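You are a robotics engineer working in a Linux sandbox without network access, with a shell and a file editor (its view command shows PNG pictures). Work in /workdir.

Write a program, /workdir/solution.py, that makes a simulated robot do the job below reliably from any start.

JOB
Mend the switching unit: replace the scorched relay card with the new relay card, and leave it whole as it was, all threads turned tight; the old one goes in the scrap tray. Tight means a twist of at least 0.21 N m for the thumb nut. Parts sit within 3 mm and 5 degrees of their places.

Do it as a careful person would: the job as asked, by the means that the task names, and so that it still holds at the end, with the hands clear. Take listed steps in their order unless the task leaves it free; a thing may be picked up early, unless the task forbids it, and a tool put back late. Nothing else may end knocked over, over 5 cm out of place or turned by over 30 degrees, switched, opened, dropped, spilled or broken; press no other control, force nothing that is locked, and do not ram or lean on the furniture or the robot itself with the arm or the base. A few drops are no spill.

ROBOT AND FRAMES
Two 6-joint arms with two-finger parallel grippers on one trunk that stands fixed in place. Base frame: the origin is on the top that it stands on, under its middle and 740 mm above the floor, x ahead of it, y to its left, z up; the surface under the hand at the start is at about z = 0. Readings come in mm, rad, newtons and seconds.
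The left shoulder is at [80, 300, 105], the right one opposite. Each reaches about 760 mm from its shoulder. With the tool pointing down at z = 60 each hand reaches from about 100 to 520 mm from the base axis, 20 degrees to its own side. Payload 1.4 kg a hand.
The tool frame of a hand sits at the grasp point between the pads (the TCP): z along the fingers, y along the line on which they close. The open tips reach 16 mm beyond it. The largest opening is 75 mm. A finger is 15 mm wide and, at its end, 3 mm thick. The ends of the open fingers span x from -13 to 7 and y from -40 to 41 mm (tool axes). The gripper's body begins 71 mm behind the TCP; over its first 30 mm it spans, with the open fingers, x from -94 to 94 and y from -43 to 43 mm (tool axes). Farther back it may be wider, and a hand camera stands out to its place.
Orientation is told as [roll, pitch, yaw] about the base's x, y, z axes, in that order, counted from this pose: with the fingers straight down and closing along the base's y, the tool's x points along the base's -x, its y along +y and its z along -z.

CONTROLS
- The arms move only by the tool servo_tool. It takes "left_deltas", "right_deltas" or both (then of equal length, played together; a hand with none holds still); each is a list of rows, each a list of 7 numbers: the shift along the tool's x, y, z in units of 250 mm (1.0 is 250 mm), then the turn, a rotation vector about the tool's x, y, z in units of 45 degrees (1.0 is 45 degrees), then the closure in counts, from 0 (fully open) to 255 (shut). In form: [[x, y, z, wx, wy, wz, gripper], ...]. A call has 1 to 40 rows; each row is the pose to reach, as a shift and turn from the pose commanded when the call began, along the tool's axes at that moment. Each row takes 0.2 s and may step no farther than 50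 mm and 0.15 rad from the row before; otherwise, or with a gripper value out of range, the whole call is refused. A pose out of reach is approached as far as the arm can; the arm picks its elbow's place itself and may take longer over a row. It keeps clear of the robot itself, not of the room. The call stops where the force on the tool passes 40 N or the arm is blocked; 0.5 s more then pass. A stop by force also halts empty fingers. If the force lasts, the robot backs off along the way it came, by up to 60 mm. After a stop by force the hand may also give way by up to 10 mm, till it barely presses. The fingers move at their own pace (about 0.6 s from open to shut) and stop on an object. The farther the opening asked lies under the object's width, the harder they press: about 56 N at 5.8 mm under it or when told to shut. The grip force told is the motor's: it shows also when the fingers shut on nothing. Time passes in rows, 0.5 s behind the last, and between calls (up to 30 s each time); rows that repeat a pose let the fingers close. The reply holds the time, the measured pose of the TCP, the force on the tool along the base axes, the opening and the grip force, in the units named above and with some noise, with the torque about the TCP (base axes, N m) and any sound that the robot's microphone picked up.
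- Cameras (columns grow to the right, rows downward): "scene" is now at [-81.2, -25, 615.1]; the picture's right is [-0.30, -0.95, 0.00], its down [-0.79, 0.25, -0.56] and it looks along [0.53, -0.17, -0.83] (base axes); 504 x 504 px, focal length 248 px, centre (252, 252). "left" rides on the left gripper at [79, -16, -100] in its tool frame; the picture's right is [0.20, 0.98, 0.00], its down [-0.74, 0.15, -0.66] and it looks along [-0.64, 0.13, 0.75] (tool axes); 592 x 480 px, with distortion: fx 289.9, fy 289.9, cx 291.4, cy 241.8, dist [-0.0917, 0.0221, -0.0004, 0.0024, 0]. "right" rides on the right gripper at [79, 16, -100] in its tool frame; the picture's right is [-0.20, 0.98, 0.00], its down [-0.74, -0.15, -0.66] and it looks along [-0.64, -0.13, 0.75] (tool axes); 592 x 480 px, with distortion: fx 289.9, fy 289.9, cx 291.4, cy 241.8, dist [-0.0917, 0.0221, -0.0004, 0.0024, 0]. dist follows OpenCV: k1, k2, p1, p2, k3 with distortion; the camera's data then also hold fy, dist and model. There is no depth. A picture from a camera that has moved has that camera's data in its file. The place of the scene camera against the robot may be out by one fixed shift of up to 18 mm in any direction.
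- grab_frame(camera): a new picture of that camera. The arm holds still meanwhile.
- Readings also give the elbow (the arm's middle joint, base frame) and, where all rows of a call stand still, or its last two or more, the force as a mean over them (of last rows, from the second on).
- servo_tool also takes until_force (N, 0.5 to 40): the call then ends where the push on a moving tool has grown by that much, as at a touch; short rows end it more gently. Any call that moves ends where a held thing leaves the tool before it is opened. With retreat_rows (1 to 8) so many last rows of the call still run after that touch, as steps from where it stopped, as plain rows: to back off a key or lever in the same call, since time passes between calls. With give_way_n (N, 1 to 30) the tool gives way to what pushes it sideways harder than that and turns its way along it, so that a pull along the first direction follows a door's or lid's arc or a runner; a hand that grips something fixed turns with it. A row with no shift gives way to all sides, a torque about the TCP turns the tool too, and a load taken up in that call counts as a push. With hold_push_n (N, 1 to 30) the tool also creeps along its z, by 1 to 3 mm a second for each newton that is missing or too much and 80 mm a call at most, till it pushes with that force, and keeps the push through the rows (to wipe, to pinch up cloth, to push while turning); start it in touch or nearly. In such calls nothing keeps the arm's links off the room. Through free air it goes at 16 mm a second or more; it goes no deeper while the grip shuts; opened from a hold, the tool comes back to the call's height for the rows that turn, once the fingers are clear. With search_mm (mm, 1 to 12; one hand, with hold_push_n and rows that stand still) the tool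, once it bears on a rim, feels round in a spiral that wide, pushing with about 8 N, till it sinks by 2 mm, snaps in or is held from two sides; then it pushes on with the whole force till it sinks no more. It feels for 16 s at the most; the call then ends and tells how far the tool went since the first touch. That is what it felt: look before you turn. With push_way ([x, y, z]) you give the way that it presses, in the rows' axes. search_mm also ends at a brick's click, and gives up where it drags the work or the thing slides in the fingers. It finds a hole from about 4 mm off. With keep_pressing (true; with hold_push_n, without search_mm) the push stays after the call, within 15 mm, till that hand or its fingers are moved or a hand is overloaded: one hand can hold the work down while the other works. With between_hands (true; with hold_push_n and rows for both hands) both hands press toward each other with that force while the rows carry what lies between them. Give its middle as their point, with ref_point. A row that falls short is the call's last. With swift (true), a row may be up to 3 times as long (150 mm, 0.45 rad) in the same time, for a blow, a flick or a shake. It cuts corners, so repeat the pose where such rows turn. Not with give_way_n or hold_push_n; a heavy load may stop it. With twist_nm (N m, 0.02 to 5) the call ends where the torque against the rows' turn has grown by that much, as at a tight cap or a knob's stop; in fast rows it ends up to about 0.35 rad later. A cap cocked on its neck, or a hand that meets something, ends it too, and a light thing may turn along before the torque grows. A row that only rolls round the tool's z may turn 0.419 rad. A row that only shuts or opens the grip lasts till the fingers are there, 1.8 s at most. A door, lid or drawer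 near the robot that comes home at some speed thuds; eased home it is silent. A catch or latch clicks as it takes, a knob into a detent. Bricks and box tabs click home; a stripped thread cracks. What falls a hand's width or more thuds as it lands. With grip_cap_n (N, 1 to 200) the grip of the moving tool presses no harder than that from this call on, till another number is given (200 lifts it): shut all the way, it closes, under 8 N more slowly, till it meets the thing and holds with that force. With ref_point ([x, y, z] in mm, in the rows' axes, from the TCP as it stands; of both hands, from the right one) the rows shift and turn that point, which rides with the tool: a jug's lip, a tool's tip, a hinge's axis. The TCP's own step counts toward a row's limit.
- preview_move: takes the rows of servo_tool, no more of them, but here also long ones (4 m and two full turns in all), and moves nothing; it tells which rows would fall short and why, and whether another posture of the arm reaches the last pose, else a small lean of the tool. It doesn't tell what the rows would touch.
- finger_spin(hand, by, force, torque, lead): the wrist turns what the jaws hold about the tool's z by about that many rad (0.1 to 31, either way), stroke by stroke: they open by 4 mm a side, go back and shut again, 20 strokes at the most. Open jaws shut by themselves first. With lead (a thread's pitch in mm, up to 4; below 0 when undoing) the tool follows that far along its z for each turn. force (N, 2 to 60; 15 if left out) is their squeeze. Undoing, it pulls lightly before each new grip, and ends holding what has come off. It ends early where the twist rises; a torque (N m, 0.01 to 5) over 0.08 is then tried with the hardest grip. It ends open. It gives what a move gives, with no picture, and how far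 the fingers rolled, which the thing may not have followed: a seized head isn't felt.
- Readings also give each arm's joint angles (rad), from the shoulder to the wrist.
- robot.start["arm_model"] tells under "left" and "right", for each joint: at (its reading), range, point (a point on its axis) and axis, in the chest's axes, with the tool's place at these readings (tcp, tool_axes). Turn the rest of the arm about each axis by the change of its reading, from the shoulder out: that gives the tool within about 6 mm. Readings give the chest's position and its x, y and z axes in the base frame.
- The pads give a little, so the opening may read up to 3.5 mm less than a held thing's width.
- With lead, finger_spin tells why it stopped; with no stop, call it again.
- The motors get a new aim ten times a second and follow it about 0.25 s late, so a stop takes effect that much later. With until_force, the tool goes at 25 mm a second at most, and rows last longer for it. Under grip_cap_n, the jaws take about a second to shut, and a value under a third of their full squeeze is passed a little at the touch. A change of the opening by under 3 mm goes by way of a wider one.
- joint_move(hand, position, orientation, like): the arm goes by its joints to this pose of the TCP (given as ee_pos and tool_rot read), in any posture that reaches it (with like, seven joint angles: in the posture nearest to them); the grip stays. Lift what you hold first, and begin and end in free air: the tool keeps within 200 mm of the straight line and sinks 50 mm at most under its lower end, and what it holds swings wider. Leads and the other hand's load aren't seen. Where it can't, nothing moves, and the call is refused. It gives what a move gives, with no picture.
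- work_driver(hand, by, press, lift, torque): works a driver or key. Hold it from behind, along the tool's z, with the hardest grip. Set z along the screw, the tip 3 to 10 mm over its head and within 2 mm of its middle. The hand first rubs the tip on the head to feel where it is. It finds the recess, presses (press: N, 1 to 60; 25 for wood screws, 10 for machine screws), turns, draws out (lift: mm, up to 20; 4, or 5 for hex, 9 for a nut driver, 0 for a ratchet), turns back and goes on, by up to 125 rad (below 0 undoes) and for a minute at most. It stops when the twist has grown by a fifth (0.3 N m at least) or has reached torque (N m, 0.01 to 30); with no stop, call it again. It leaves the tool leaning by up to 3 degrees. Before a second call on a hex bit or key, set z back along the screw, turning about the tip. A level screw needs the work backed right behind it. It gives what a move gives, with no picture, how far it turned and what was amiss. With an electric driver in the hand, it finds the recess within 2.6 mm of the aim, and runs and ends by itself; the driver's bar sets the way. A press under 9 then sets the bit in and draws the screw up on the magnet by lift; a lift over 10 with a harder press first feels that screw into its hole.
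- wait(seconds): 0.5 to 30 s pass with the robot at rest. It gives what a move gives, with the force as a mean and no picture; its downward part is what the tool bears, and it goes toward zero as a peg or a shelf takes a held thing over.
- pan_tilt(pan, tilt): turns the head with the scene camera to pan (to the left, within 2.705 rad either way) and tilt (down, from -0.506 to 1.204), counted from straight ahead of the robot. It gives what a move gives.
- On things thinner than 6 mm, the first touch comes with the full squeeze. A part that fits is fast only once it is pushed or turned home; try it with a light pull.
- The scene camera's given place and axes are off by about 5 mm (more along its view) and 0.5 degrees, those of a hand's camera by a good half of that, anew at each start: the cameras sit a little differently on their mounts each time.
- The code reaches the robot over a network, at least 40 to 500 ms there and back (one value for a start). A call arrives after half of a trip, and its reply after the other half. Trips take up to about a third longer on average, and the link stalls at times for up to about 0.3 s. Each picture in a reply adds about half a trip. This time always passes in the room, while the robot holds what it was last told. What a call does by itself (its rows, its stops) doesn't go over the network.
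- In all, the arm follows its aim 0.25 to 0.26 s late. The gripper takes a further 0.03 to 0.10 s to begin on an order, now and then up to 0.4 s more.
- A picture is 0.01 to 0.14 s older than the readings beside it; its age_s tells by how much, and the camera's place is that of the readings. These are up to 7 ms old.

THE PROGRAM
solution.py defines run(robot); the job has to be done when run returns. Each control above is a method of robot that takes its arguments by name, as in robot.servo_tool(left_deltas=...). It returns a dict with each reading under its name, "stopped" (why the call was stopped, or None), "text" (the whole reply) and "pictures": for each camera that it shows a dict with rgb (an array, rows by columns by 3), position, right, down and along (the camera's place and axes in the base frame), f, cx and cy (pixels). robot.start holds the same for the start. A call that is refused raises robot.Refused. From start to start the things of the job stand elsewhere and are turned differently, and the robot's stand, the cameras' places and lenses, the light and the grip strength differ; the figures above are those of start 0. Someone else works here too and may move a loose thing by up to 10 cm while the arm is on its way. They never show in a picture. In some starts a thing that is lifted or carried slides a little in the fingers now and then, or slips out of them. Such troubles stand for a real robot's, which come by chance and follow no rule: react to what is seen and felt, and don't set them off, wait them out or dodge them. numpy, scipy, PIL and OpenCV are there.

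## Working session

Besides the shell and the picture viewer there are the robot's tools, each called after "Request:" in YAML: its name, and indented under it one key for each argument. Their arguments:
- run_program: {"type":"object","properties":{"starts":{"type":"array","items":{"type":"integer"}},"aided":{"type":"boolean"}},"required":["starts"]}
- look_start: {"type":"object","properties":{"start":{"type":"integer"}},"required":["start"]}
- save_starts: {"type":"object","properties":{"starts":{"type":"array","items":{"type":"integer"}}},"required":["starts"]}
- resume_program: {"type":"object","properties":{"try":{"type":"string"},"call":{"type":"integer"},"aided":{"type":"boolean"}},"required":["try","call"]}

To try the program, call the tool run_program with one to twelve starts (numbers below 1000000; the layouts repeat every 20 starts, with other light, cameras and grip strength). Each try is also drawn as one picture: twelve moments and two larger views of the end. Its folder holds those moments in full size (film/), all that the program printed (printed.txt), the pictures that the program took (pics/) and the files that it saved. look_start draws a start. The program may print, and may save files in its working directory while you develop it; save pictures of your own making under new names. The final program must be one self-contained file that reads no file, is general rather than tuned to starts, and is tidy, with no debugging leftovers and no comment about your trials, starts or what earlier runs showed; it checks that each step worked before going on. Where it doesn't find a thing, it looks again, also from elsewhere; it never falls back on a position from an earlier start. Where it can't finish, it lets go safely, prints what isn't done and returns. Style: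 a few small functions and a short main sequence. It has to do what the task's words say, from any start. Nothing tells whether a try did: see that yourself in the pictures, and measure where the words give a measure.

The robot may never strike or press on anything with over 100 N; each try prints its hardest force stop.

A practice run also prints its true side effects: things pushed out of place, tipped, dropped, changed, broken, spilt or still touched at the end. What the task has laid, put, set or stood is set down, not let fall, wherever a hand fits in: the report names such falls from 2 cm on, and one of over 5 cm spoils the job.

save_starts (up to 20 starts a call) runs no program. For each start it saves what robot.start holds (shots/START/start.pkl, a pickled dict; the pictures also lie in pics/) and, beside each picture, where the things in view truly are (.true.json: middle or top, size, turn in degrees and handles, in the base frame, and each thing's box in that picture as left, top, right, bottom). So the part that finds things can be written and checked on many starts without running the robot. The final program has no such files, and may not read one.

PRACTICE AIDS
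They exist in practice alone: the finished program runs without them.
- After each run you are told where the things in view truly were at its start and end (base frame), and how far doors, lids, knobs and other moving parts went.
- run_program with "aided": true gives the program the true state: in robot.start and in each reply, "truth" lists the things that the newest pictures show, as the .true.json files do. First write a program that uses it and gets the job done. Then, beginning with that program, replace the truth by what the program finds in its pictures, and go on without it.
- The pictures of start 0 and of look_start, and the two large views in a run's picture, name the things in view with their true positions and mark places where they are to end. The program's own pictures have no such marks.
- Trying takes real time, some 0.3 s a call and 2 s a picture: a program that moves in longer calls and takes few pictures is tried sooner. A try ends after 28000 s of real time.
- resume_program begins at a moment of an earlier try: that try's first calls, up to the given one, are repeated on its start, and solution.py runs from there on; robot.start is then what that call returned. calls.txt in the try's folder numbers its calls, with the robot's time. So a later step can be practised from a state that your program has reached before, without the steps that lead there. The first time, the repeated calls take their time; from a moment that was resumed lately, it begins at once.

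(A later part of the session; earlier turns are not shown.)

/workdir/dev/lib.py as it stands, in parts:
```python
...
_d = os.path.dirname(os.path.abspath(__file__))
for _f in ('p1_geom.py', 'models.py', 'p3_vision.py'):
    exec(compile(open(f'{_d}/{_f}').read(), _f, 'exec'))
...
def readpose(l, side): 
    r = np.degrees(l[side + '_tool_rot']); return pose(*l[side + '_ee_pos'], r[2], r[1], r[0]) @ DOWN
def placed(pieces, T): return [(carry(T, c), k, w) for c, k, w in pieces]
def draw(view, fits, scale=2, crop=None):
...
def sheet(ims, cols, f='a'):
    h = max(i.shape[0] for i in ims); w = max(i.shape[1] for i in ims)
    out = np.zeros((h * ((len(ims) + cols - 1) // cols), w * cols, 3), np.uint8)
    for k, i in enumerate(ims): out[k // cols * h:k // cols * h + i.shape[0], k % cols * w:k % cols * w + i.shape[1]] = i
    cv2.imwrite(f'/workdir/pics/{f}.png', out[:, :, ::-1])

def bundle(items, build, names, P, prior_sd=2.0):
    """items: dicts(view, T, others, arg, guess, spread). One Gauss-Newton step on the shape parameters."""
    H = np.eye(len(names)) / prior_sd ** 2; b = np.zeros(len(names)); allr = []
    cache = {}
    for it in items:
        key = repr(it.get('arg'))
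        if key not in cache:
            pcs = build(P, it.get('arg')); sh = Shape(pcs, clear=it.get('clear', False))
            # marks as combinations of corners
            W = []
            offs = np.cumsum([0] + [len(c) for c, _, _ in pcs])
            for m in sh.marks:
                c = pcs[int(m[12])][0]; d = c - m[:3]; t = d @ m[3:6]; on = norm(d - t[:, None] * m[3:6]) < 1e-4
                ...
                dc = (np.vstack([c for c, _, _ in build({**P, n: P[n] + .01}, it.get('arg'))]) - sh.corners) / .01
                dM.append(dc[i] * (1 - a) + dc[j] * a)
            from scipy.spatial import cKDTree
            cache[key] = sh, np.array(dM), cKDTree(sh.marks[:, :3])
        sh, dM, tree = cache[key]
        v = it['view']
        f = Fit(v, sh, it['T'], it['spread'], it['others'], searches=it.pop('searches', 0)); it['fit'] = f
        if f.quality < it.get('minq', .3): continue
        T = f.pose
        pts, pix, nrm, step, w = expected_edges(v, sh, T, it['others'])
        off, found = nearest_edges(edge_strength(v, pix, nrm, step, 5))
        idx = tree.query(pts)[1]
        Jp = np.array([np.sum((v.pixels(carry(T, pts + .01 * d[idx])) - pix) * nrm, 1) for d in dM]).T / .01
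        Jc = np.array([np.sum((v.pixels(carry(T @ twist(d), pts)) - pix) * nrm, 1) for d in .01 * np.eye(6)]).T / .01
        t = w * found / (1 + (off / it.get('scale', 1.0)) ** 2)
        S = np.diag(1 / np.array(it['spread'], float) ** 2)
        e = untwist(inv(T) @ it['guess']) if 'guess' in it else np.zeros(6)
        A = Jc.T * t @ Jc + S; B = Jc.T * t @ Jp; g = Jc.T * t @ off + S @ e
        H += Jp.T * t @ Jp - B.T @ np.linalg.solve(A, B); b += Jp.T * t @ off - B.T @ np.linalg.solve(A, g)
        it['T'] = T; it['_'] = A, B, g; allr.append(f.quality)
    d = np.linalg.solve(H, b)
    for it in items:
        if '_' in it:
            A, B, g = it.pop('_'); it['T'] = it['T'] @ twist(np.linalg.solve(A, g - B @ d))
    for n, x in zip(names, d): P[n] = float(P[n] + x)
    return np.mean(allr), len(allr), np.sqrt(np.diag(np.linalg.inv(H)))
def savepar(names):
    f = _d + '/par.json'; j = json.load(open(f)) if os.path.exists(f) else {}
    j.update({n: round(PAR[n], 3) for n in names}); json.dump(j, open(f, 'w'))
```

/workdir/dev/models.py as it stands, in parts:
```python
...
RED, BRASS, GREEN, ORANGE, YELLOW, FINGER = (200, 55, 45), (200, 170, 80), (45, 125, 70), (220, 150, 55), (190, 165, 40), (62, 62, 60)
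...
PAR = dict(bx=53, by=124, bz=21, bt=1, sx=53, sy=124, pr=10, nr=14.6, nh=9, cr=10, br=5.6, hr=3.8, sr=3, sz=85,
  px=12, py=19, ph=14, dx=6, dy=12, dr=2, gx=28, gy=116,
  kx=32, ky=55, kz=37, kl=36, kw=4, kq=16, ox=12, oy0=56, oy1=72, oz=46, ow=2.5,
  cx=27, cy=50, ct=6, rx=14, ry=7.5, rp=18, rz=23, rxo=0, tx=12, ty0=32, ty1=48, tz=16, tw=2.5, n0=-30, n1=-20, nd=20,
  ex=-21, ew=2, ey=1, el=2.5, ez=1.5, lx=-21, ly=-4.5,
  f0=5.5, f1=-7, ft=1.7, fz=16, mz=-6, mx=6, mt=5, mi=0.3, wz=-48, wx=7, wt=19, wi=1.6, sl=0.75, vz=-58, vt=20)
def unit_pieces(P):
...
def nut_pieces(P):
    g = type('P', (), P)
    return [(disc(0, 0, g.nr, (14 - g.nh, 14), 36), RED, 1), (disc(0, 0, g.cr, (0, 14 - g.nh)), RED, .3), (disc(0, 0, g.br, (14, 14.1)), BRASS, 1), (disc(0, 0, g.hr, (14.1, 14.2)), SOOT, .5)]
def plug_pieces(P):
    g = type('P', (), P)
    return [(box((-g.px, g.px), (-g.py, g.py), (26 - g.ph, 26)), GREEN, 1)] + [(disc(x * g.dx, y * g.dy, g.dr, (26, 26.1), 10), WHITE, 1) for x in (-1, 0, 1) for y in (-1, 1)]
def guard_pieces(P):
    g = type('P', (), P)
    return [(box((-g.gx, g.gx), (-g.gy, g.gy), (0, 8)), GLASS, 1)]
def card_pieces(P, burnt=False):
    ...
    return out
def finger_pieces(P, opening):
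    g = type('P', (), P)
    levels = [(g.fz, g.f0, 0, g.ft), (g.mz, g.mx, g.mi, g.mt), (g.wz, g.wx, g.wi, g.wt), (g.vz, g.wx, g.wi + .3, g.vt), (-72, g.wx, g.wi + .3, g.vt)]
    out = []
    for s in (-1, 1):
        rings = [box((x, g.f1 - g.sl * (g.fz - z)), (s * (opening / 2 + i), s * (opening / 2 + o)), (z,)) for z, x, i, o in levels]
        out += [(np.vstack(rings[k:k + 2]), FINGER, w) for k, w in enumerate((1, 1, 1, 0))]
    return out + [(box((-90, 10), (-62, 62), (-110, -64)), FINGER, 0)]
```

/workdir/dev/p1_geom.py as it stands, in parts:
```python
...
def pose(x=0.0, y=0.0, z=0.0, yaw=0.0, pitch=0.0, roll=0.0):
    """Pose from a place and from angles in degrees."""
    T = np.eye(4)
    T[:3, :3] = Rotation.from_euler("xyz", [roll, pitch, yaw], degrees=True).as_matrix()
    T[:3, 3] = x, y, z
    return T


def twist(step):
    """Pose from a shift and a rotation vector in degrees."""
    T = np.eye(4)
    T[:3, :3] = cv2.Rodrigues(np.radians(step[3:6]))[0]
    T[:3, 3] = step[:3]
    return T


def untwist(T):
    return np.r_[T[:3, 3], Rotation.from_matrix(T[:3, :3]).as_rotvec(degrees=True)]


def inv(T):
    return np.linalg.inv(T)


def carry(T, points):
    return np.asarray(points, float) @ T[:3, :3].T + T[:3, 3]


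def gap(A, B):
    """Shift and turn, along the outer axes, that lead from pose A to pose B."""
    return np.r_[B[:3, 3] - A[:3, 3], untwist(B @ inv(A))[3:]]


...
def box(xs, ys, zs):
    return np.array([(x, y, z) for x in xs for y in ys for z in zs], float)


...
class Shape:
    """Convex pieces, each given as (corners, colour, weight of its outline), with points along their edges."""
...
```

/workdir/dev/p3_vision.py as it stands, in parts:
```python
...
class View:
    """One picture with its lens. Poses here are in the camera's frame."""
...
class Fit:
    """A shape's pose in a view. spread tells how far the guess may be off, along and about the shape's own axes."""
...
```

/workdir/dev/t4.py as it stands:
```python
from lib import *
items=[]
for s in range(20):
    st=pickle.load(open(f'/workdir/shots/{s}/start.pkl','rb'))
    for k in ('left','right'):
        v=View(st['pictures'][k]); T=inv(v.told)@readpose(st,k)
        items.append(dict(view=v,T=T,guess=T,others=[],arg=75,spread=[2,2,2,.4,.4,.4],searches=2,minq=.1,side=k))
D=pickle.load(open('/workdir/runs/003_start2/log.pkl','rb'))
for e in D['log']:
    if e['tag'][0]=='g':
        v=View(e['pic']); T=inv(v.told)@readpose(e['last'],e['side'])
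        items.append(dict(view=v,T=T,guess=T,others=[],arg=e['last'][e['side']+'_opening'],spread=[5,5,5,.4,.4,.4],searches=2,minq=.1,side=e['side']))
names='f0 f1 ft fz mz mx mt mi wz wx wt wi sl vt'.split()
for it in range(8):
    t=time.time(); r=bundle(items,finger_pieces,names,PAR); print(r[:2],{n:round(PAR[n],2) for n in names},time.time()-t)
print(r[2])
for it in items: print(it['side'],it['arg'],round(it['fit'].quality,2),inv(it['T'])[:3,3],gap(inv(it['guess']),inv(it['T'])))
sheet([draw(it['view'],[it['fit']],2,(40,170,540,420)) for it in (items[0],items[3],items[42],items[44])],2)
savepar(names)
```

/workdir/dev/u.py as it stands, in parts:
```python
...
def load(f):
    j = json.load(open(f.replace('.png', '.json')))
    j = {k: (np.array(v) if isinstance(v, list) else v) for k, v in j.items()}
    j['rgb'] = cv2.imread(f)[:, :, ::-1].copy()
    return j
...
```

View /workdir/pics/a.png

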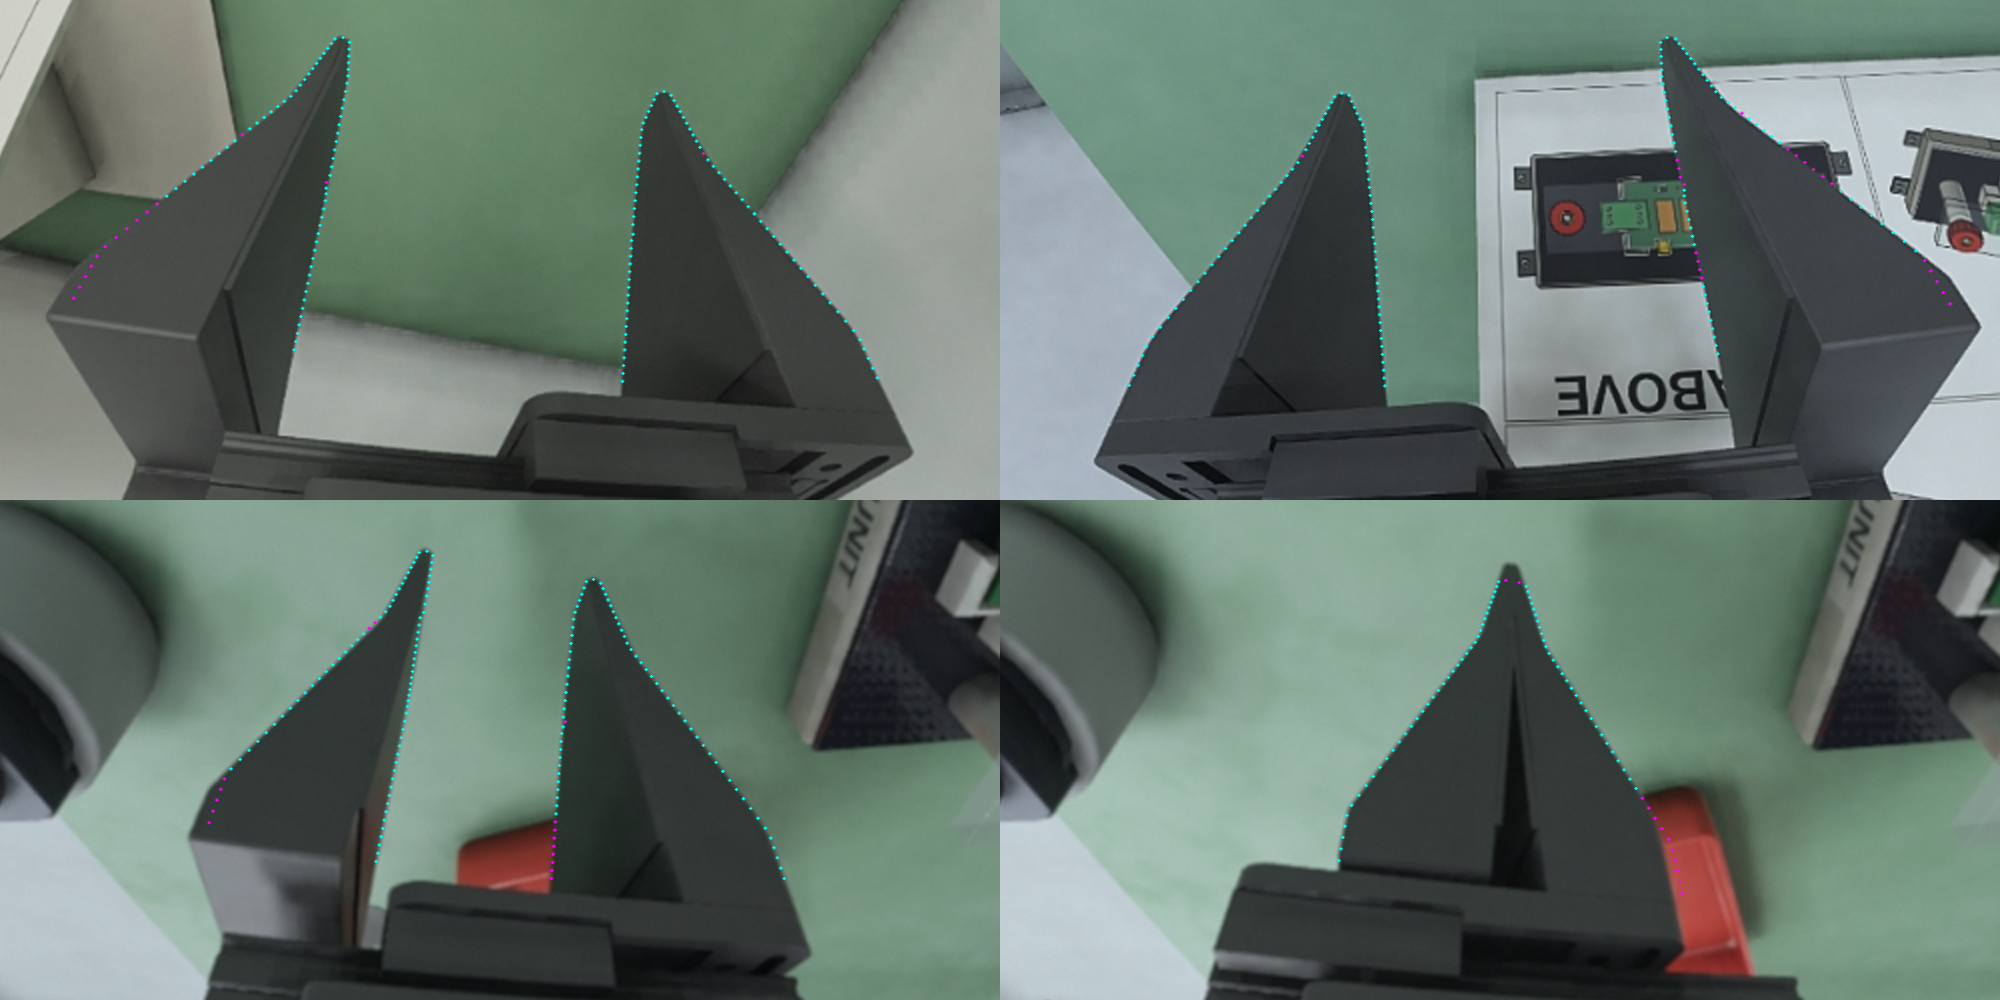

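```bash
cd /workdir/dev; python3 - <<'EOF'
s=open('models.py').read()
s=s[:s.index('def finger_pieces')]+'''def finger_pieces(P, arg):
    opening, side = arg
    g = type('P', (), P)
    out = []
    for s, wz, wx, wt, vt, sl in ((side, g.wz, g.wx, g.wt, g.vt, g.sl), (-side, g.wz2, g.wx2, g.wt2, g.vt2, g.sl2)):
        levels = [(g.fz, g.f0, g.fi, g.ft), (g.mz, g.mx, g.mi, g.mt), (wz, wx, g.wi, wt), (g.vz, wx, g.wi + .3, vt), (-72, wx, g.wi + .3, vt)]
        rings = [box((x, g.f1 - sl * (g.fz - z)), (s * (opening / 2 + i), s * (opening / 2 + o)), (z,)) for z, x, i, o in levels]
        out += [(np.vstack(rings[k:k + 2]), FINGER, w) for k, w in enumerate((3, 1, .5, 0))]
    return out + [(box((-90, 8), (-62, 62), (-110, -64)), FINGER, 0)]
'''
s=s.replace("vz=-58, vt=20","vz=-58, vt=20, wz2=-48, wx2=4, wt2=26, vt2=26, sl2=.95, fi=0")
open('models.py','w').write(s)
s=open('lib.py').read()
s=s.replace("""        T = f.pose
""","""        T = f.pose
        if 'group' in it: T = groups.setdefault(it['group'], dict(T=T, n=0))['T']
""").replace("    cache = {}\n","    cache = {}; groups = {}; blocks = {}\n")
a=s.index("        A = Jc.T"); b=s.index("    for n, x in zip(names, d)")
s=s[:a]+'''        key = it.get('group', id(it))
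        blk = blocks.setdefault(key, [S.copy(), 0, S @ e, []])
        blk[0] += Jc.T * t @ Jc; blk[1] += Jc.T * t @ Jp; blk[2] += Jc.T * t @ off; blk[3].append(it)
        H += Jp.T * t @ Jp; b += Jp.T * t @ off
        it['T'] = T; allr.append(f.quality)
    for A, B, g, _ in blocks.values():
        H -= B.T @ np.linalg.solve(A, B); b -= B.T @ np.linalg.solve(A, g)
    d = np.linalg.solve(H, b)
    for A, B, g, its in blocks.values():
        for it in its: it['T'] = it['T'] @ twist(np.linalg.solve(A, g - B @ d))
'''+s[b:]
open('lib.py','w').write(s)
s=open('t4.py').read()
s=s.replace("arg=75,spread=[2,2,2,","arg=(75,1 if k=='left' else -1),group=(s,k),spread=[3,2,3,").replace("if e['tag'][0]=='g':","if e['tag'][0]=='g' and e['tag']!='g255':").replace("arg=e['last'][e['side']+'_opening'],","group=(2,e['side']),arg=(e['last'][e['side']+'_opening'],1 if e['side']=='left' else -1),").replace("sl vt'","sl vt wz2 wx2 wt2 vt2 sl2 fi'").replace("range(8)","range(25)").replace("print(r[:2],{n","it%6 or print(r[:2],{n").replace("for it in items: print","for it in items[:8]+items[40:]: print")
s+='''
for k in ('left','right'):
    G=np.array([untwist(it['guess']@inv(it['T'])) for it in items[:40] if it['side']==k]); print(G.mean(0),G.std(0), min(it['fit'].quality for it in items))
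'''
open('t4.py','w').write(s)
EOF
python3 t4.py
cat > t5.py <<'EOF'
from lib import *
def whole(P,arg=None):
    out=unit_pieces(P)+placed(card_pieces(P,True),pose(0,0,30))
    for s in (-1,1): out+=placed(nut_pieces(P),pose(0,98*s,72))+placed(plug_pieces(P),pose(0,52*s,37))
    return out
if __name__=='__main__':
  D=pickle.load(open('/workdir/runs/003_start2/log.pkl','rb'))
  U=pose(338,58,0); W=Shape(whole(PAR)); G=Shape(guard_pieces(PAR),clear=True)
  mount={}
  for k,s in (('left',1),('right',-1)):
    v=View(D['start']['pictures'][k]); F=Shape(finger_pieces(PAR,(75,s)))
    mount[k]=(F,Fit(v,F,inv(v.told)@readpose(D['start'],k),[3,2,3,.3,.3,.3]).pose)
  ims=[];out=[]
  for e in D['log']:
    if e['tag']!='u': continue
    v=View(e['pic']); T=inv(v.told)@U; t=time.time()
    for rep in range(2):
        f=Fit(v,W,T,np.array([10,10,8,2,2,2])/(1+2*rep),[mount[e['side']],(G,T@pose(0,0,64))]); T=f.pose
    print(e['side'],round(f.quality,2),f.count,gap(v.told,U@inv(T)),round(time.time()-t,1))
    ims.append(draw(v,[f],1,(0,0,592,340))); out.append(dict(pic=e['pic'],T=T,side=e['side'],mount=mount[e['side']][1],last=e['last']))
  sheet(ims[::2],3); pickle.dump(out,open('u3.pkl','wb'))
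EOF
python3 t5.py
```

```text
(np.float64(0.9450803536986842), 48) {'f0': 6.02, 'f1': -5.48, 'ft': 2.86, 'fz': 14.74, 'mz': -7.41, 'mx': 4.48, 'mt': 7.69, 'mi': 0.47, 'wz': -49.38, 'wx': 5.32, 'wt': 23.49, 'wi': 3.69, 'sl': 0.92, 'vt': 23.5, 'wz2': -50.6, 'wx2': 6.0, 'wt2': 24.28, 'vt2': 26.78, 'sl2': 0.85, 'fi': 0.04} 2.251774311065674
(np.float64(0.9656840636667895), 48) {'f0': 6.06, 'f1': -5.54, 'ft': 2.89, 'fz': 14.77, 'mz': -9.78, 'mx': 5.26, 'mt': 7.77, 'mi': 0.53, 'wz': -49.39, 'wx': 5.98, 'wt': 23.07, 'wi': 3.53, 'sl': 0.9, 'vt': 23.16, 'wz2': -54.46, 'wx2': 6.42, 'wt2': 25.37, 'vt2': 25.53, 'sl2': 0.83, 'fi': 0.09} 0.8392844200134277
(np.float64(0.9668200188248933), 48) {'f0': 6.05, 'f1': -5.63, 'ft': 2.89, 'fz': 14.79, 'mz': -10.43, 'mx': 5.48, 'mt': 7.75, 'mi': 0.62, 'wz': -49.32, 'wx': 6.02, 'wt': 23.06, 'wi': 3.6, 'sl': 0.9, 'vt': 23.16, 'wz2': -54.39, 'wx2': 6.28, 'wt2': 25.37, 'vt2': 25.52, 'sl2': 0.84, 'fi': 0.09} 0.8739893436431885
(np.float64(0.9668415570823847), 48) {'f0': 6.03, 'f1': -5.67, 'ft': 2.89, 'fz': 14.81, 'mz': -10.65, 'mx': 5.54, 'mt': 7.75, 'mi': 0.65, 'wz': -49.3, 'wx': 6.03, 'wt': 23.06, 'wi': 3.62, 'sl': 0.9, 'vt': 23.16, 'wz2': -54.38, 'wx2': 6.25, 'wt2': 25.36, 'vt2': 25.51, 'sl2': 0.85, 'fi': 0.09} 0.8797736167907715
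(np.float64(0.9669609810011441), 48) {'f0': 6.03, 'f1': -5.69, 'ft': 2.89, 'fz': 14.81, 'mz': -10.72, 'mx': 5.56, 'mt': 7.75, 'mi': 0.66, 'wz': -49.3, 'wx': 6.04, 'wt': 23.05, 'wi': 3.62, 'sl': 0.9, 'vt': 23.15, 'wz2': -54.37, 'wx2': 6.23, 'wt2': 25.36, 'vt2': 25.51, 'sl2': 0.85, 'fi': 0.09} 0.8948318958282471
[0.43 0.43 0.05 0.44 0.44 0.43 0.07 0.04 0.55 0.53 0.36 0.1  0.01 0.36 0.53 0.49 0.2  0.2  0.01 0.04]
left (75, 1) 0.97 [  80.37  -17.3  -100.82] [ 1.68 -0.04  0.35 -0.32 -0.04  0.13]
right (75, -1) 0.97 [ 74.69  16.32 -97.2 ] [-4.36 -0.18  3.07 -0.12 -0.09 -0.21]
left (75, 1) 1.0 [  79.31  -17.26 -101.82] [ 1.26 -0.61 -1.07 -0.25 -0.02  0.2 ]
right (75, -1) 0.94 [ 79.88  16.39 -98.98] [ 0.75  0.29  1.14 -0.02 -0.29 -0.24]
left (75, 1) 0.91 [ 79.3  -16.84 -99.97] [ 0.97  0.59  0.71 -0.13  0.04  0.27]
right (75, -1) 1.0 [  86.12   19.9  -104.36] [ 7.76  3.73 -5.15 -0.19  0.13 -0.1 ]
left (75, 1) 1.0 [ 73.78 -15.88 -93.7 ] [-4.57 -0.13  7.19 -0.25 -0.21  0.38]
right (75, -1) 0.99 [  77.88   15.84 -102.09] [-0.83 -0.21 -1.75 -0.16 -0.2  -0.09]
left (75.2, 1) 0.95 [ 79.3  -16.84 -99.97] [ 1.21 -0.77  1.02 -0.06  0.07  0.29]
left (55.9, 1) 0.97 [ 79.3  -16.84 -99.97] [ 1.15 -0.75  0.56 -0.06  0.06  0.19]
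left (36.9, 1) 0.95 [ 79.3  -16.84 -99.97] [ 1.24 -0.77  0.66 -0.06 -0.01  0.19]
left (18.8, 1) 0.97 [ 79.3  -16.84 -99.97] [ 1.26 -0.83  0.65 -0.12  0.04  0.25]
right (74.9, -1) 0.98 [  86.12   19.9  -104.36] [ 8.74  3.16 -4.85 -0.18 -0.01 -0.06]
right (55.8, -1) 0.98 [  86.12   19.9  -104.36] [ 8.72  3.3  -5.01 -0.16  0.05 -0.04]
right (37.2, -1) 1.0 [  86.12   19.9  -104.36] [ 8.62  3.28 -5.01 -0.16  0.05 -0.04]
right (18.8, -1) 1.0 [  86.12   19.9  -104.36] [ 8.72  3.3  -5.01 -0.17  0.06 -0.05]
[-0.54 -0.22  0.06 -0.09  0.11  0.2 ] [1.57 1.35 2.66 0.16 0.14 0.18] 0.7735256505075049
[-0.04 -0.2  -0.17 -0.07  0.12 -0.06] [1.32 1.77 4.13 0.16 0.12 0.14] 0.7735256505075049
left 0.58 613 [ 3.75  8.34  2.85  3.17  2.29 -5.12] 0.5
left 0.64 413 [-1.73  4.19 -4.82  2.83  3.24 -5.32] 0.3
left 0.79 420 [-7.73 -1.79 -7.61  2.7   1.96 -5.4 ] 0.3
left 0.6 447 [ 8.57  6.69  7.3   3.77  1.19 -5.16] 0.6
left 0.58 633 [14.53  1.84  7.07  3.71  1.41 -5.09] 0.6
left 0.64 499 [13.61 -6.93  3.25  3.82  1.61 -5.21] 0.6
left 0.59 650 [12.13 -5.18  2.56  3.61  0.06 -5.19] 0.6
left 0.62 648 [14.42  0.38  4.39  3.59  0.64 -5.33] 0.5
left 0.54 562 [13.47  7.87  3.38  3.45  1.66 -5.25] 0.6
left 0.66 867 [ 3.5  10.53 -0.67  3.18  1.69 -5.46] 0.6
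left 0.57 604 [-1.32  4.58 -7.5   3.72  2.54 -5.37] 0.5
left 0.58 699 [ 5.63 14.84 -0.83  4.96  2.07 -4.65] 0.6
left 0.44 301 [ 2.24 15.34 -6.62  6.04 -0.07 -3.68] 0.6
left 0.57 627 [12.09  8.61  1.06  3.97  0.41 -4.87] 0.5
left 0.58 395 [14.32  5.76  1.13  3.4  -0.73 -4.74] 0.3
left 0.62 449 [13.58  3.72  1.24  3.19 -0.53 -5.11] 0.3
right 0.6 665 [-2.12 -1.76  6.32 -2.32  2.54  2.83] 0.5
right 0.69 478 [-1.86  3.73  0.76 -1.73  2.2   3.04] 0.3
right 0.68 708 [ 1.89 -8.09  9.15 -2.92  1.78  2.48] 0.6
right 0.63 687 [ 9.35 -9.93 10.11 -3.37  1.72  2.62] 0.6
right 0.69 588 [13.43 -4.64  6.5  -3.78  0.83  2.81] 0.6
right 0.58 659 [11.96 -8.9   7.65 -3.28  1.05  2.82] 0.6
right 0.59 663 [11.57 -8.99  7.41 -3.29  0.94  2.87] 0.6
right 0.66 746 [-1.63 -4.73  1.66 -3.73  2.32  2.51] 0.6
```

View /workdir/pics/a.png

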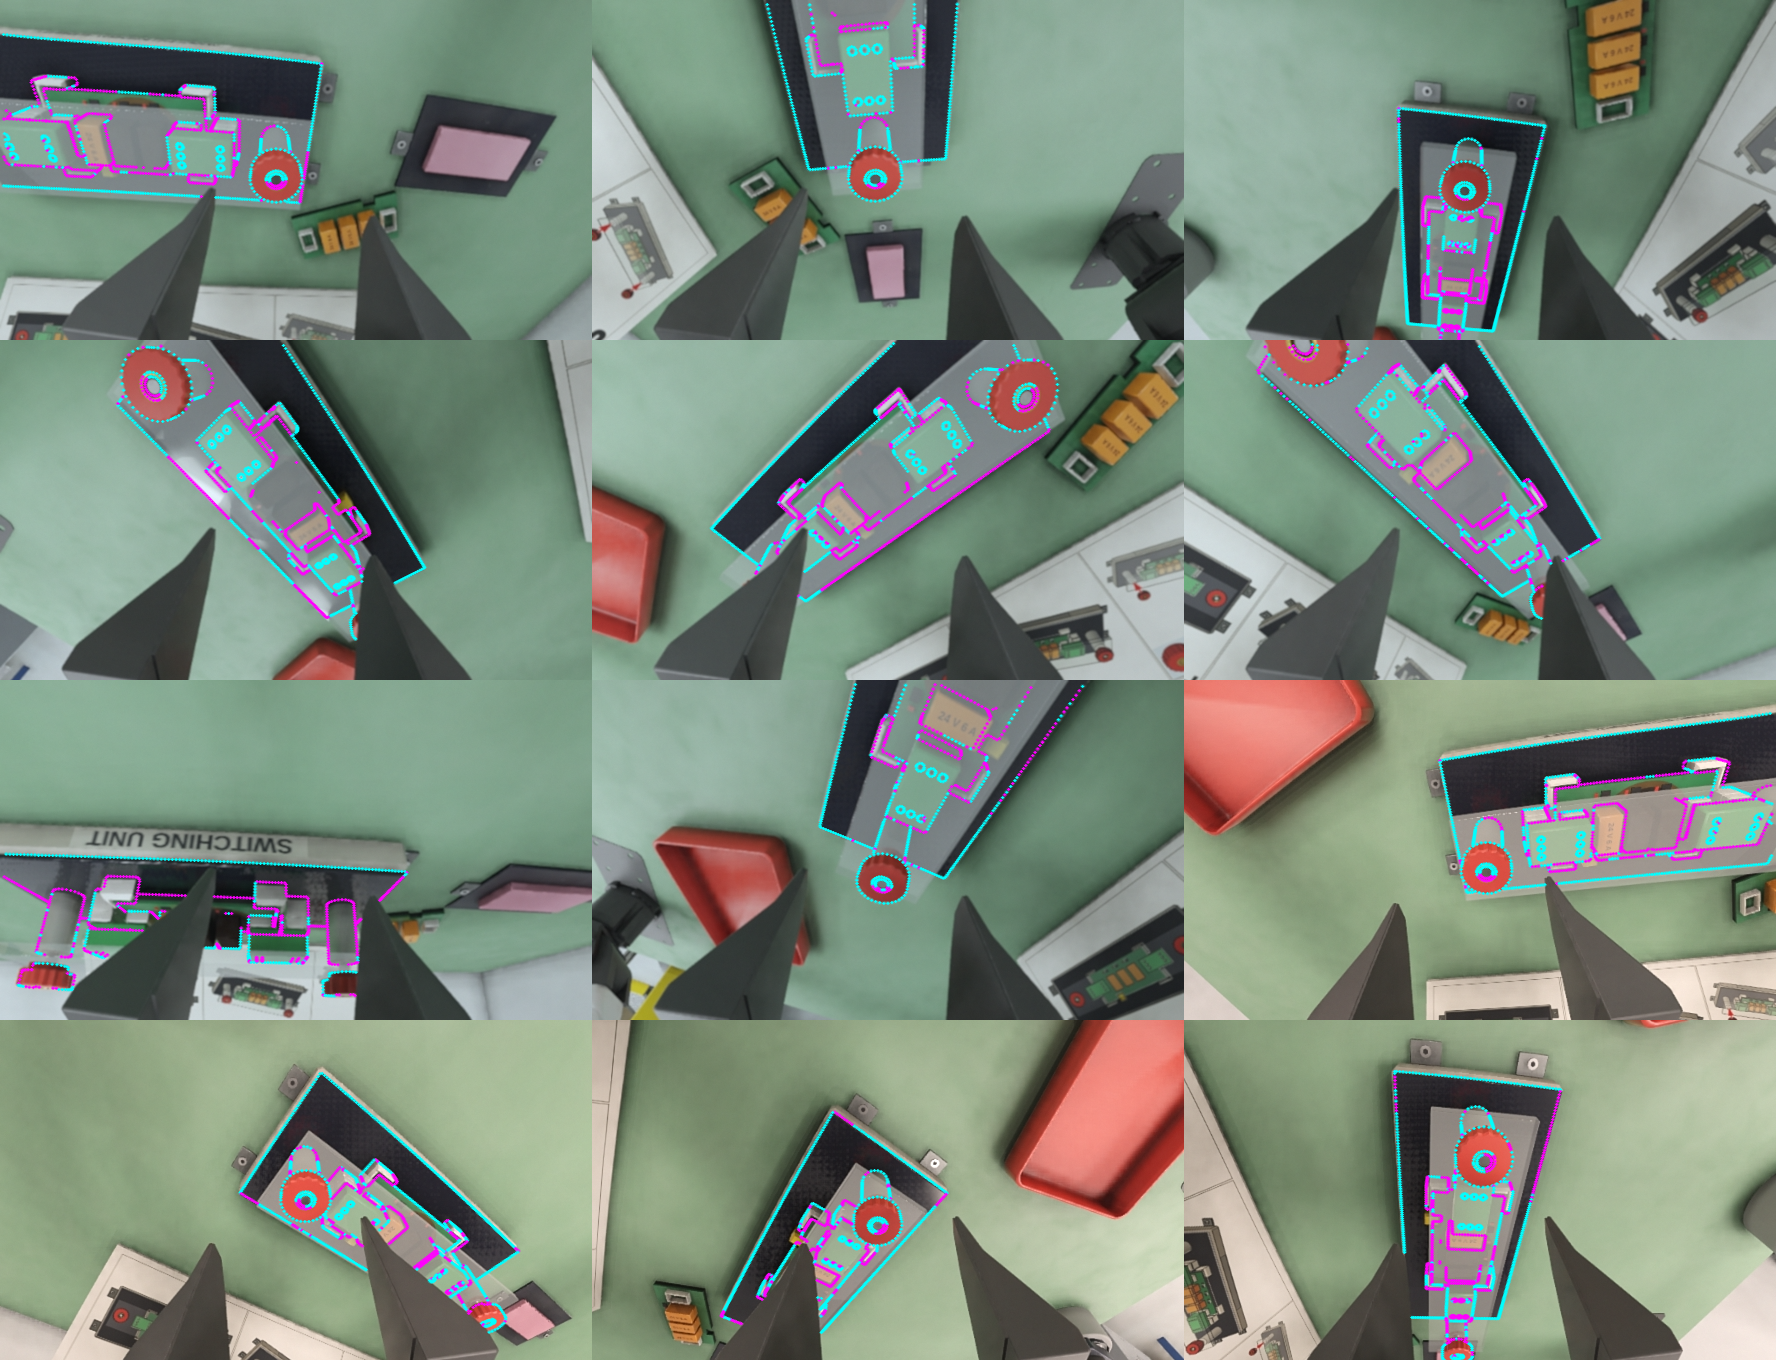

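```bash
cd /workdir/dev; cat > t6.py <<'EOF'
from lib import *
from t5 import whole
O=pickle.load(open('u3.pkl','rb'))
G=Shape(guard_pieces(PAR),clear=True)
F={k:Shape(finger_pieces(PAR,(75,s))) for k,s in (('left',1),('right',-1))}
items=[dict(view=View(o['pic']),T=o['T'],others=[(F[o['side']],o['mount']),(G,o['T']@pose(0,0,64))],spread=[9,9,9,3,3,3]) for o in O]
PAR.update(kz=40,rp=20,cx=27,ct=5,bt=.3,sx=54,sy=125)
names='bx by bz pr nr nh cr br hr px py ph dx dy dr kx ky kz kl kw kq ox oy0 oy1 oz cx cy ct rx ry rp rz rxo tx ty0 ty1 tz'.split()
for it in range(14):
    for i in items: i['scale']=2.5 if it<7 else 1
    r=bundle(items,whole,names,PAR); PAR.update(sx=PAR['bx']+1,sy=PAR['by']+1)
print(r[:2],{n:round(PAR[n],2) for n in names})
savepar(names+['bt','sx','sy'])
for o,it in zip(O,items): o['T']=it['T']
pickle.dump(O,open('u3.pkl','wb'))
sheet([draw(it['view'],[it['fit']],3,(0,20,592,250)) for it in (items[11],items[12])],1)
EOF
python3 t6.py
cat > t7.py <<'EOF'
from lib import *
O=pickle.load(open('u3.pkl','rb')); D=pickle.load(open('/workdir/runs/003_start2/log.pkl','rb')); U=pose(338,58,0)
J=[0,1,3,4,5,6]
def fk(m,q,frames=False):
    T=pose(0,0,105); fr=[]
    for j,qq in zip(J,q):
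        ax=np.array(m['axis'][j]); pt=np.array(m['point'][j])
        fr.append((carry(T,pt),T[:3,:3]@ax))
        T=T@pose(*pt)@twist(np.r_[0,0,0,ax*np.degrees(qq-m['at'][j])])@pose(*-pt)
    E=pose(*m['tcp']); E[:3,:3]=Rotation.from_matrix(np.array(m['tool_axes']).T).as_matrix()
    return (T@E,fr) if frames else T@E
def lever(m,q):
    T,fr=fk(m,q,True)
    # masses: elbow, wrist, hand
    ms=[(fr[2][0],1.5,2),(fr[3][0],1.0,3),(carry(T,[-44,0,-110]),1.0,6)]
    return np.array([sum(mm*np.cross(c-p,[0,0,-9.8e-3])@a for c,mm,k in ms if k>i) for i,(p,a) in enumerate(fr)])
if __name__=='__main__':
 for side in ('left','right'):
    m=D['start']['arm_model'][side]; E=[o for o in O if o['side']==side]
    for o in E:
        q=np.array(o['last'][side+'_joint angles'])[J]; true=U@inv(o['T'])@o['mount']
        r=least_squares(lambda x:gap(fk(m,q+np.radians(x)),true)*[1,1,1,3,3,3],np.zeros(6))
        o['q']=q;o['true']=true;o['lev']=lever(m,q)
        print(q,r.x,o['lev'],gap(fk(m,q),true))
    def res(x): return np.r_[np.concatenate([gap(fk(m,o['q']+np.radians(x[:6]+x[12:18]*o['lev']))@twist(x[6:12]),o['true'])*[1,1,1,3,3,3] for o in E]),x[6:9]/.5,x[9:12]/.2,x[12:]/.5]
    r=least_squares(res,np.zeros(18)); print(r.x); print(r.fun[:-12].reshape(-1,6).std(0)/[1,1,1,3,3,3])
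EOF
python3 t7.py
```

```text
(np.float64(0.783812695359055), 24) {'bx': 52.88, 'by': 123.11, 'bz': 22.48, 'pr': 9.93, 'nr': 14.36, 'nh': 9.68, 'cr': 11.11, 'br': 5.97, 'hr': 4.26, 'px': 11.54, 'py': 18.42, 'ph': 18.47, 'dx': 6.04, 'dy': 11.99, 'dr': 2.27, 'kx': 32.56, 'ky': 55.35, 'kz': 34.28, 'kl': 36.31, 'kw': 3.6, 'kq': 15.06, 'ox': 12.26, 'oy0': 57.41, 'oy1': 70.92, 'oz': 44.07, 'cx': 26.7, 'cy': 49.67, 'ct': 7.84, 'rx': 13.92, 'ry': 7.12, 'rp': 19.08, 'rz': 22.37, 'rxo': 1.83, 'tx': 12.54, 'ty0': 33.19, 'ty1': 46.58, 'tz': 14.05}
[0.42 0.31 1.45 1.38 1.57 0.42] [ 0.35  2.44 -3.01  3.16  1.89 -4.71] [ 0.    7.69  4.94  0.   -0.    0.  ] [ 1.22  7.04  0.59  2.73  1.71 -5.1 ]
[0.35 0.21 1.57 1.36 1.57 1.13] [ 0.44  3.26 -3.29  3.45  1.64 -4.73] [ 0.    6.87  4.94 -0.    0.   -0.  ] [-1.68  4.94 -2.73  2.58  2.75 -5.22]
[0.34 0.12 1.68 1.34 1.57 1.73] [ 0.87  2.24 -2.26  2.6   2.07 -4.46] [ 0.    6.02  4.94 -0.    0.   -0.  ] [-4.1   2.5  -2.77  2.75  1.83 -5.37]
[ 0.52  0.32  1.44  1.39  1.57 -0.27] [ 0.18  3.21 -3.74  3.6   1.75 -4.96] [ 0.    7.75  4.94  0.   -0.   -0.  ] [ 5.75  5.6   0.43  2.97  1.95 -5.18]
[ 0.59  0.24  1.53  1.36  1.57 -0.98] [-0.05  2.63 -2.89  3.34  1.92 -5.08] [0.   7.14 4.95 0.01 0.   0.  ] [ 6.12  5.31  0.7   3.26  1.6  -5.07]
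[ 0.62  0.11  1.69  1.34  1.57 -1.74] [-0.02  2.39 -2.2   2.74  2.   -4.94] [ 0.    5.96  4.95  0.01 -0.   -0.  ] [ 4.89  2.74 -1.    3.3   1.36 -4.96]
[ 0.83  0.37  1.36  1.41  1.57 -1.52] [-0.3   2.54 -3.13  3.48  2.09 -5.34] [ 0.    8.24  4.93  0.    0.   -0.  ] [ 7.52  3.59 -0.02  3.52  0.55 -5.09]
[ 0.8   0.52  1.15  1.48  1.57 -0.77] [ 0.12  2.94 -4.02  3.96  2.05 -5.18] [ 0.    9.39  4.89 -0.01 -0.   -0.  ] [ 6.97  4.15  0.76  3.47  0.72 -5.36]
[ 0.72  0.57  1.06  1.5   1.57 -0.06] [-0.33  3.82 -5.33  4.61  1.36 -5.49] [ 0.    9.78  4.88  0.02 -0.    0.  ] [ 7.28  7.26 -0.71  3.05  1.55 -5.18]
[0.64 0.53 1.13 1.48 1.57 0.65] [ 0.17  2.84 -3.83  3.64  1.79 -5.23] [ 0.    9.48  4.89 -0.   -0.   -0.  ] [ 2.06  7.73 -1.21  2.98  1.19 -5.44]
[0.6  0.4  1.32 1.41 1.57 1.38] [ 0.1   3.29 -3.96  4.01  1.92 -5.18] [0.   8.43 4.93 0.01 0.   0.  ] [-0.38  7.35 -3.66  3.41  1.79 -5.32]
[0.83 0.15 1.63 1.12 1.83 0.8 ] [-0.83  2.28 -2.08  2.58  1.19 -6.02] [ 0.    6.63  5.24  0.3  -0.14  0.  ] [ 5.16 11.59 -3.15  4.82  1.21 -4.59]
[ 0.91 -0.14  2.23  0.7   1.98  0.83] [-2.12  2.32 -1.91  2.07 -0.08 -7.33] [ 0.    3.93  5.16  0.42 -0.21  0.  ] [ 7.13 13.04 -2.28  5.48  1.75 -4.3 ]
[0.82 0.45 1.25 1.27 1.41 0.04] [-0.02  2.78 -3.39  3.9   1.98 -5.42] [0.   9.05 5.13 0.22 0.09 0.  ] [ 5.52  8.62 -4.08  3.69 -0.33 -4.99]
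[ 0.84  0.73  0.82  1.48  1.34 -0.47] [-0.14  4.18 -6.57  5.43  2.37 -5.12] [ 0.   10.96  4.91  0.14  0.13  0.  ] [ 8.42  7.49 -3.45  3.32 -0.77 -4.64]
[ 0.8   0.67  0.92  1.49  1.33 -0.55] [ 0.15  3.75 -5.59  4.79  2.22 -5.14] [ 0.   10.5   4.9   0.08  0.13  0.  ] [ 6.91  5.24 -2.98  2.98 -0.46 -5.08]
[-0.02  3.62 -6.84  3.08  1.89 -5.19  0.07  0.13  0.02  0.14  0.27 -0.02 -0.   -0.14  0.8   0.26 -0.06 -0.  ]
[1.48 2.15 0.62 0.38 0.3  0.16]
[0.68 0.59 1.05 1.51 1.57 0.68] [-0.33  2.97 -3.75  3.76  0.65 -3.14] [ 0.    9.89  4.86 -0.01  0.    0.  ] [ 1.2  -6.66 -2.52 -2.3   2.    2.83]
[0.64 0.45 1.26 1.44 1.57 1.42] [-0.35  2.32 -2.61  2.9   0.68 -3.24] [ 0.    8.81  4.91 -0.    0.    0.  ] [-0.23 -5.98 -3.3  -2.02  1.76  2.9 ]
[ 0.75  0.62  0.96  1.51  1.57 -0.03] [-0.54  3.29 -4.52  4.    0.82 -3.12] [ 0.   10.17  4.88  0.05  0.   -0.  ] [ 5.1  -6.68 -1.94 -2.53  1.47  2.57]
[ 0.83  0.57  1.06  1.51  1.57 -0.74] [-0.62  2.87 -3.37  3.56  1.02 -3.19] [ 0.    9.78  4.86 -0.    0.   -0.  ] [ 5.93 -6.61 -2.71 -2.9   1.4   2.6 ]
[ 0.87  0.43  1.28  1.44  1.57 -1.49] [-0.47  2.31 -2.27  2.8   1.18 -3.1 ] [ 0.    8.71  4.92 -0.   -0.    0.  ] [ 4.88 -4.51 -3.49 -2.9   1.04  2.66]
[ 0.87  0.62  0.99  1.51  1.49 -0.99] [-0.53  3.23 -4.11  3.92  1.03 -3.33] [ 0.   10.11  4.87  0.04  0.04 -0.  ] [ 6.25 -5.18 -3.6  -2.81  1.04  2.79]
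[ 0.87  0.63  0.97  1.51  1.47 -0.97] [-0.49  3.26 -4.23  3.92  1.15 -3.35] [ 0.   10.21  4.87  0.04  0.06 -0.  ] [ 6.54 -5.06 -3.53 -2.76  0.83  2.84]
[0.88 0.33 1.42 1.1  1.66 0.85] [-0.93  2.7  -2.52  3.18  0.21 -3.76] [ 0.    8.21  5.31  0.37 -0.05 -0.  ] [ 4.2  -9.03 -7.53 -3.59  1.47  2.63]
[-0.52  3.88 -5.92  3.1   0.85 -3.28  0.28 -0.13 -0.15 -0.1   0.25  0.02 -0.   -0.14  0.61  0.17  0.03  0.  ]
[0.86 1.13 0.5  0.11 0.15 0.13]
```

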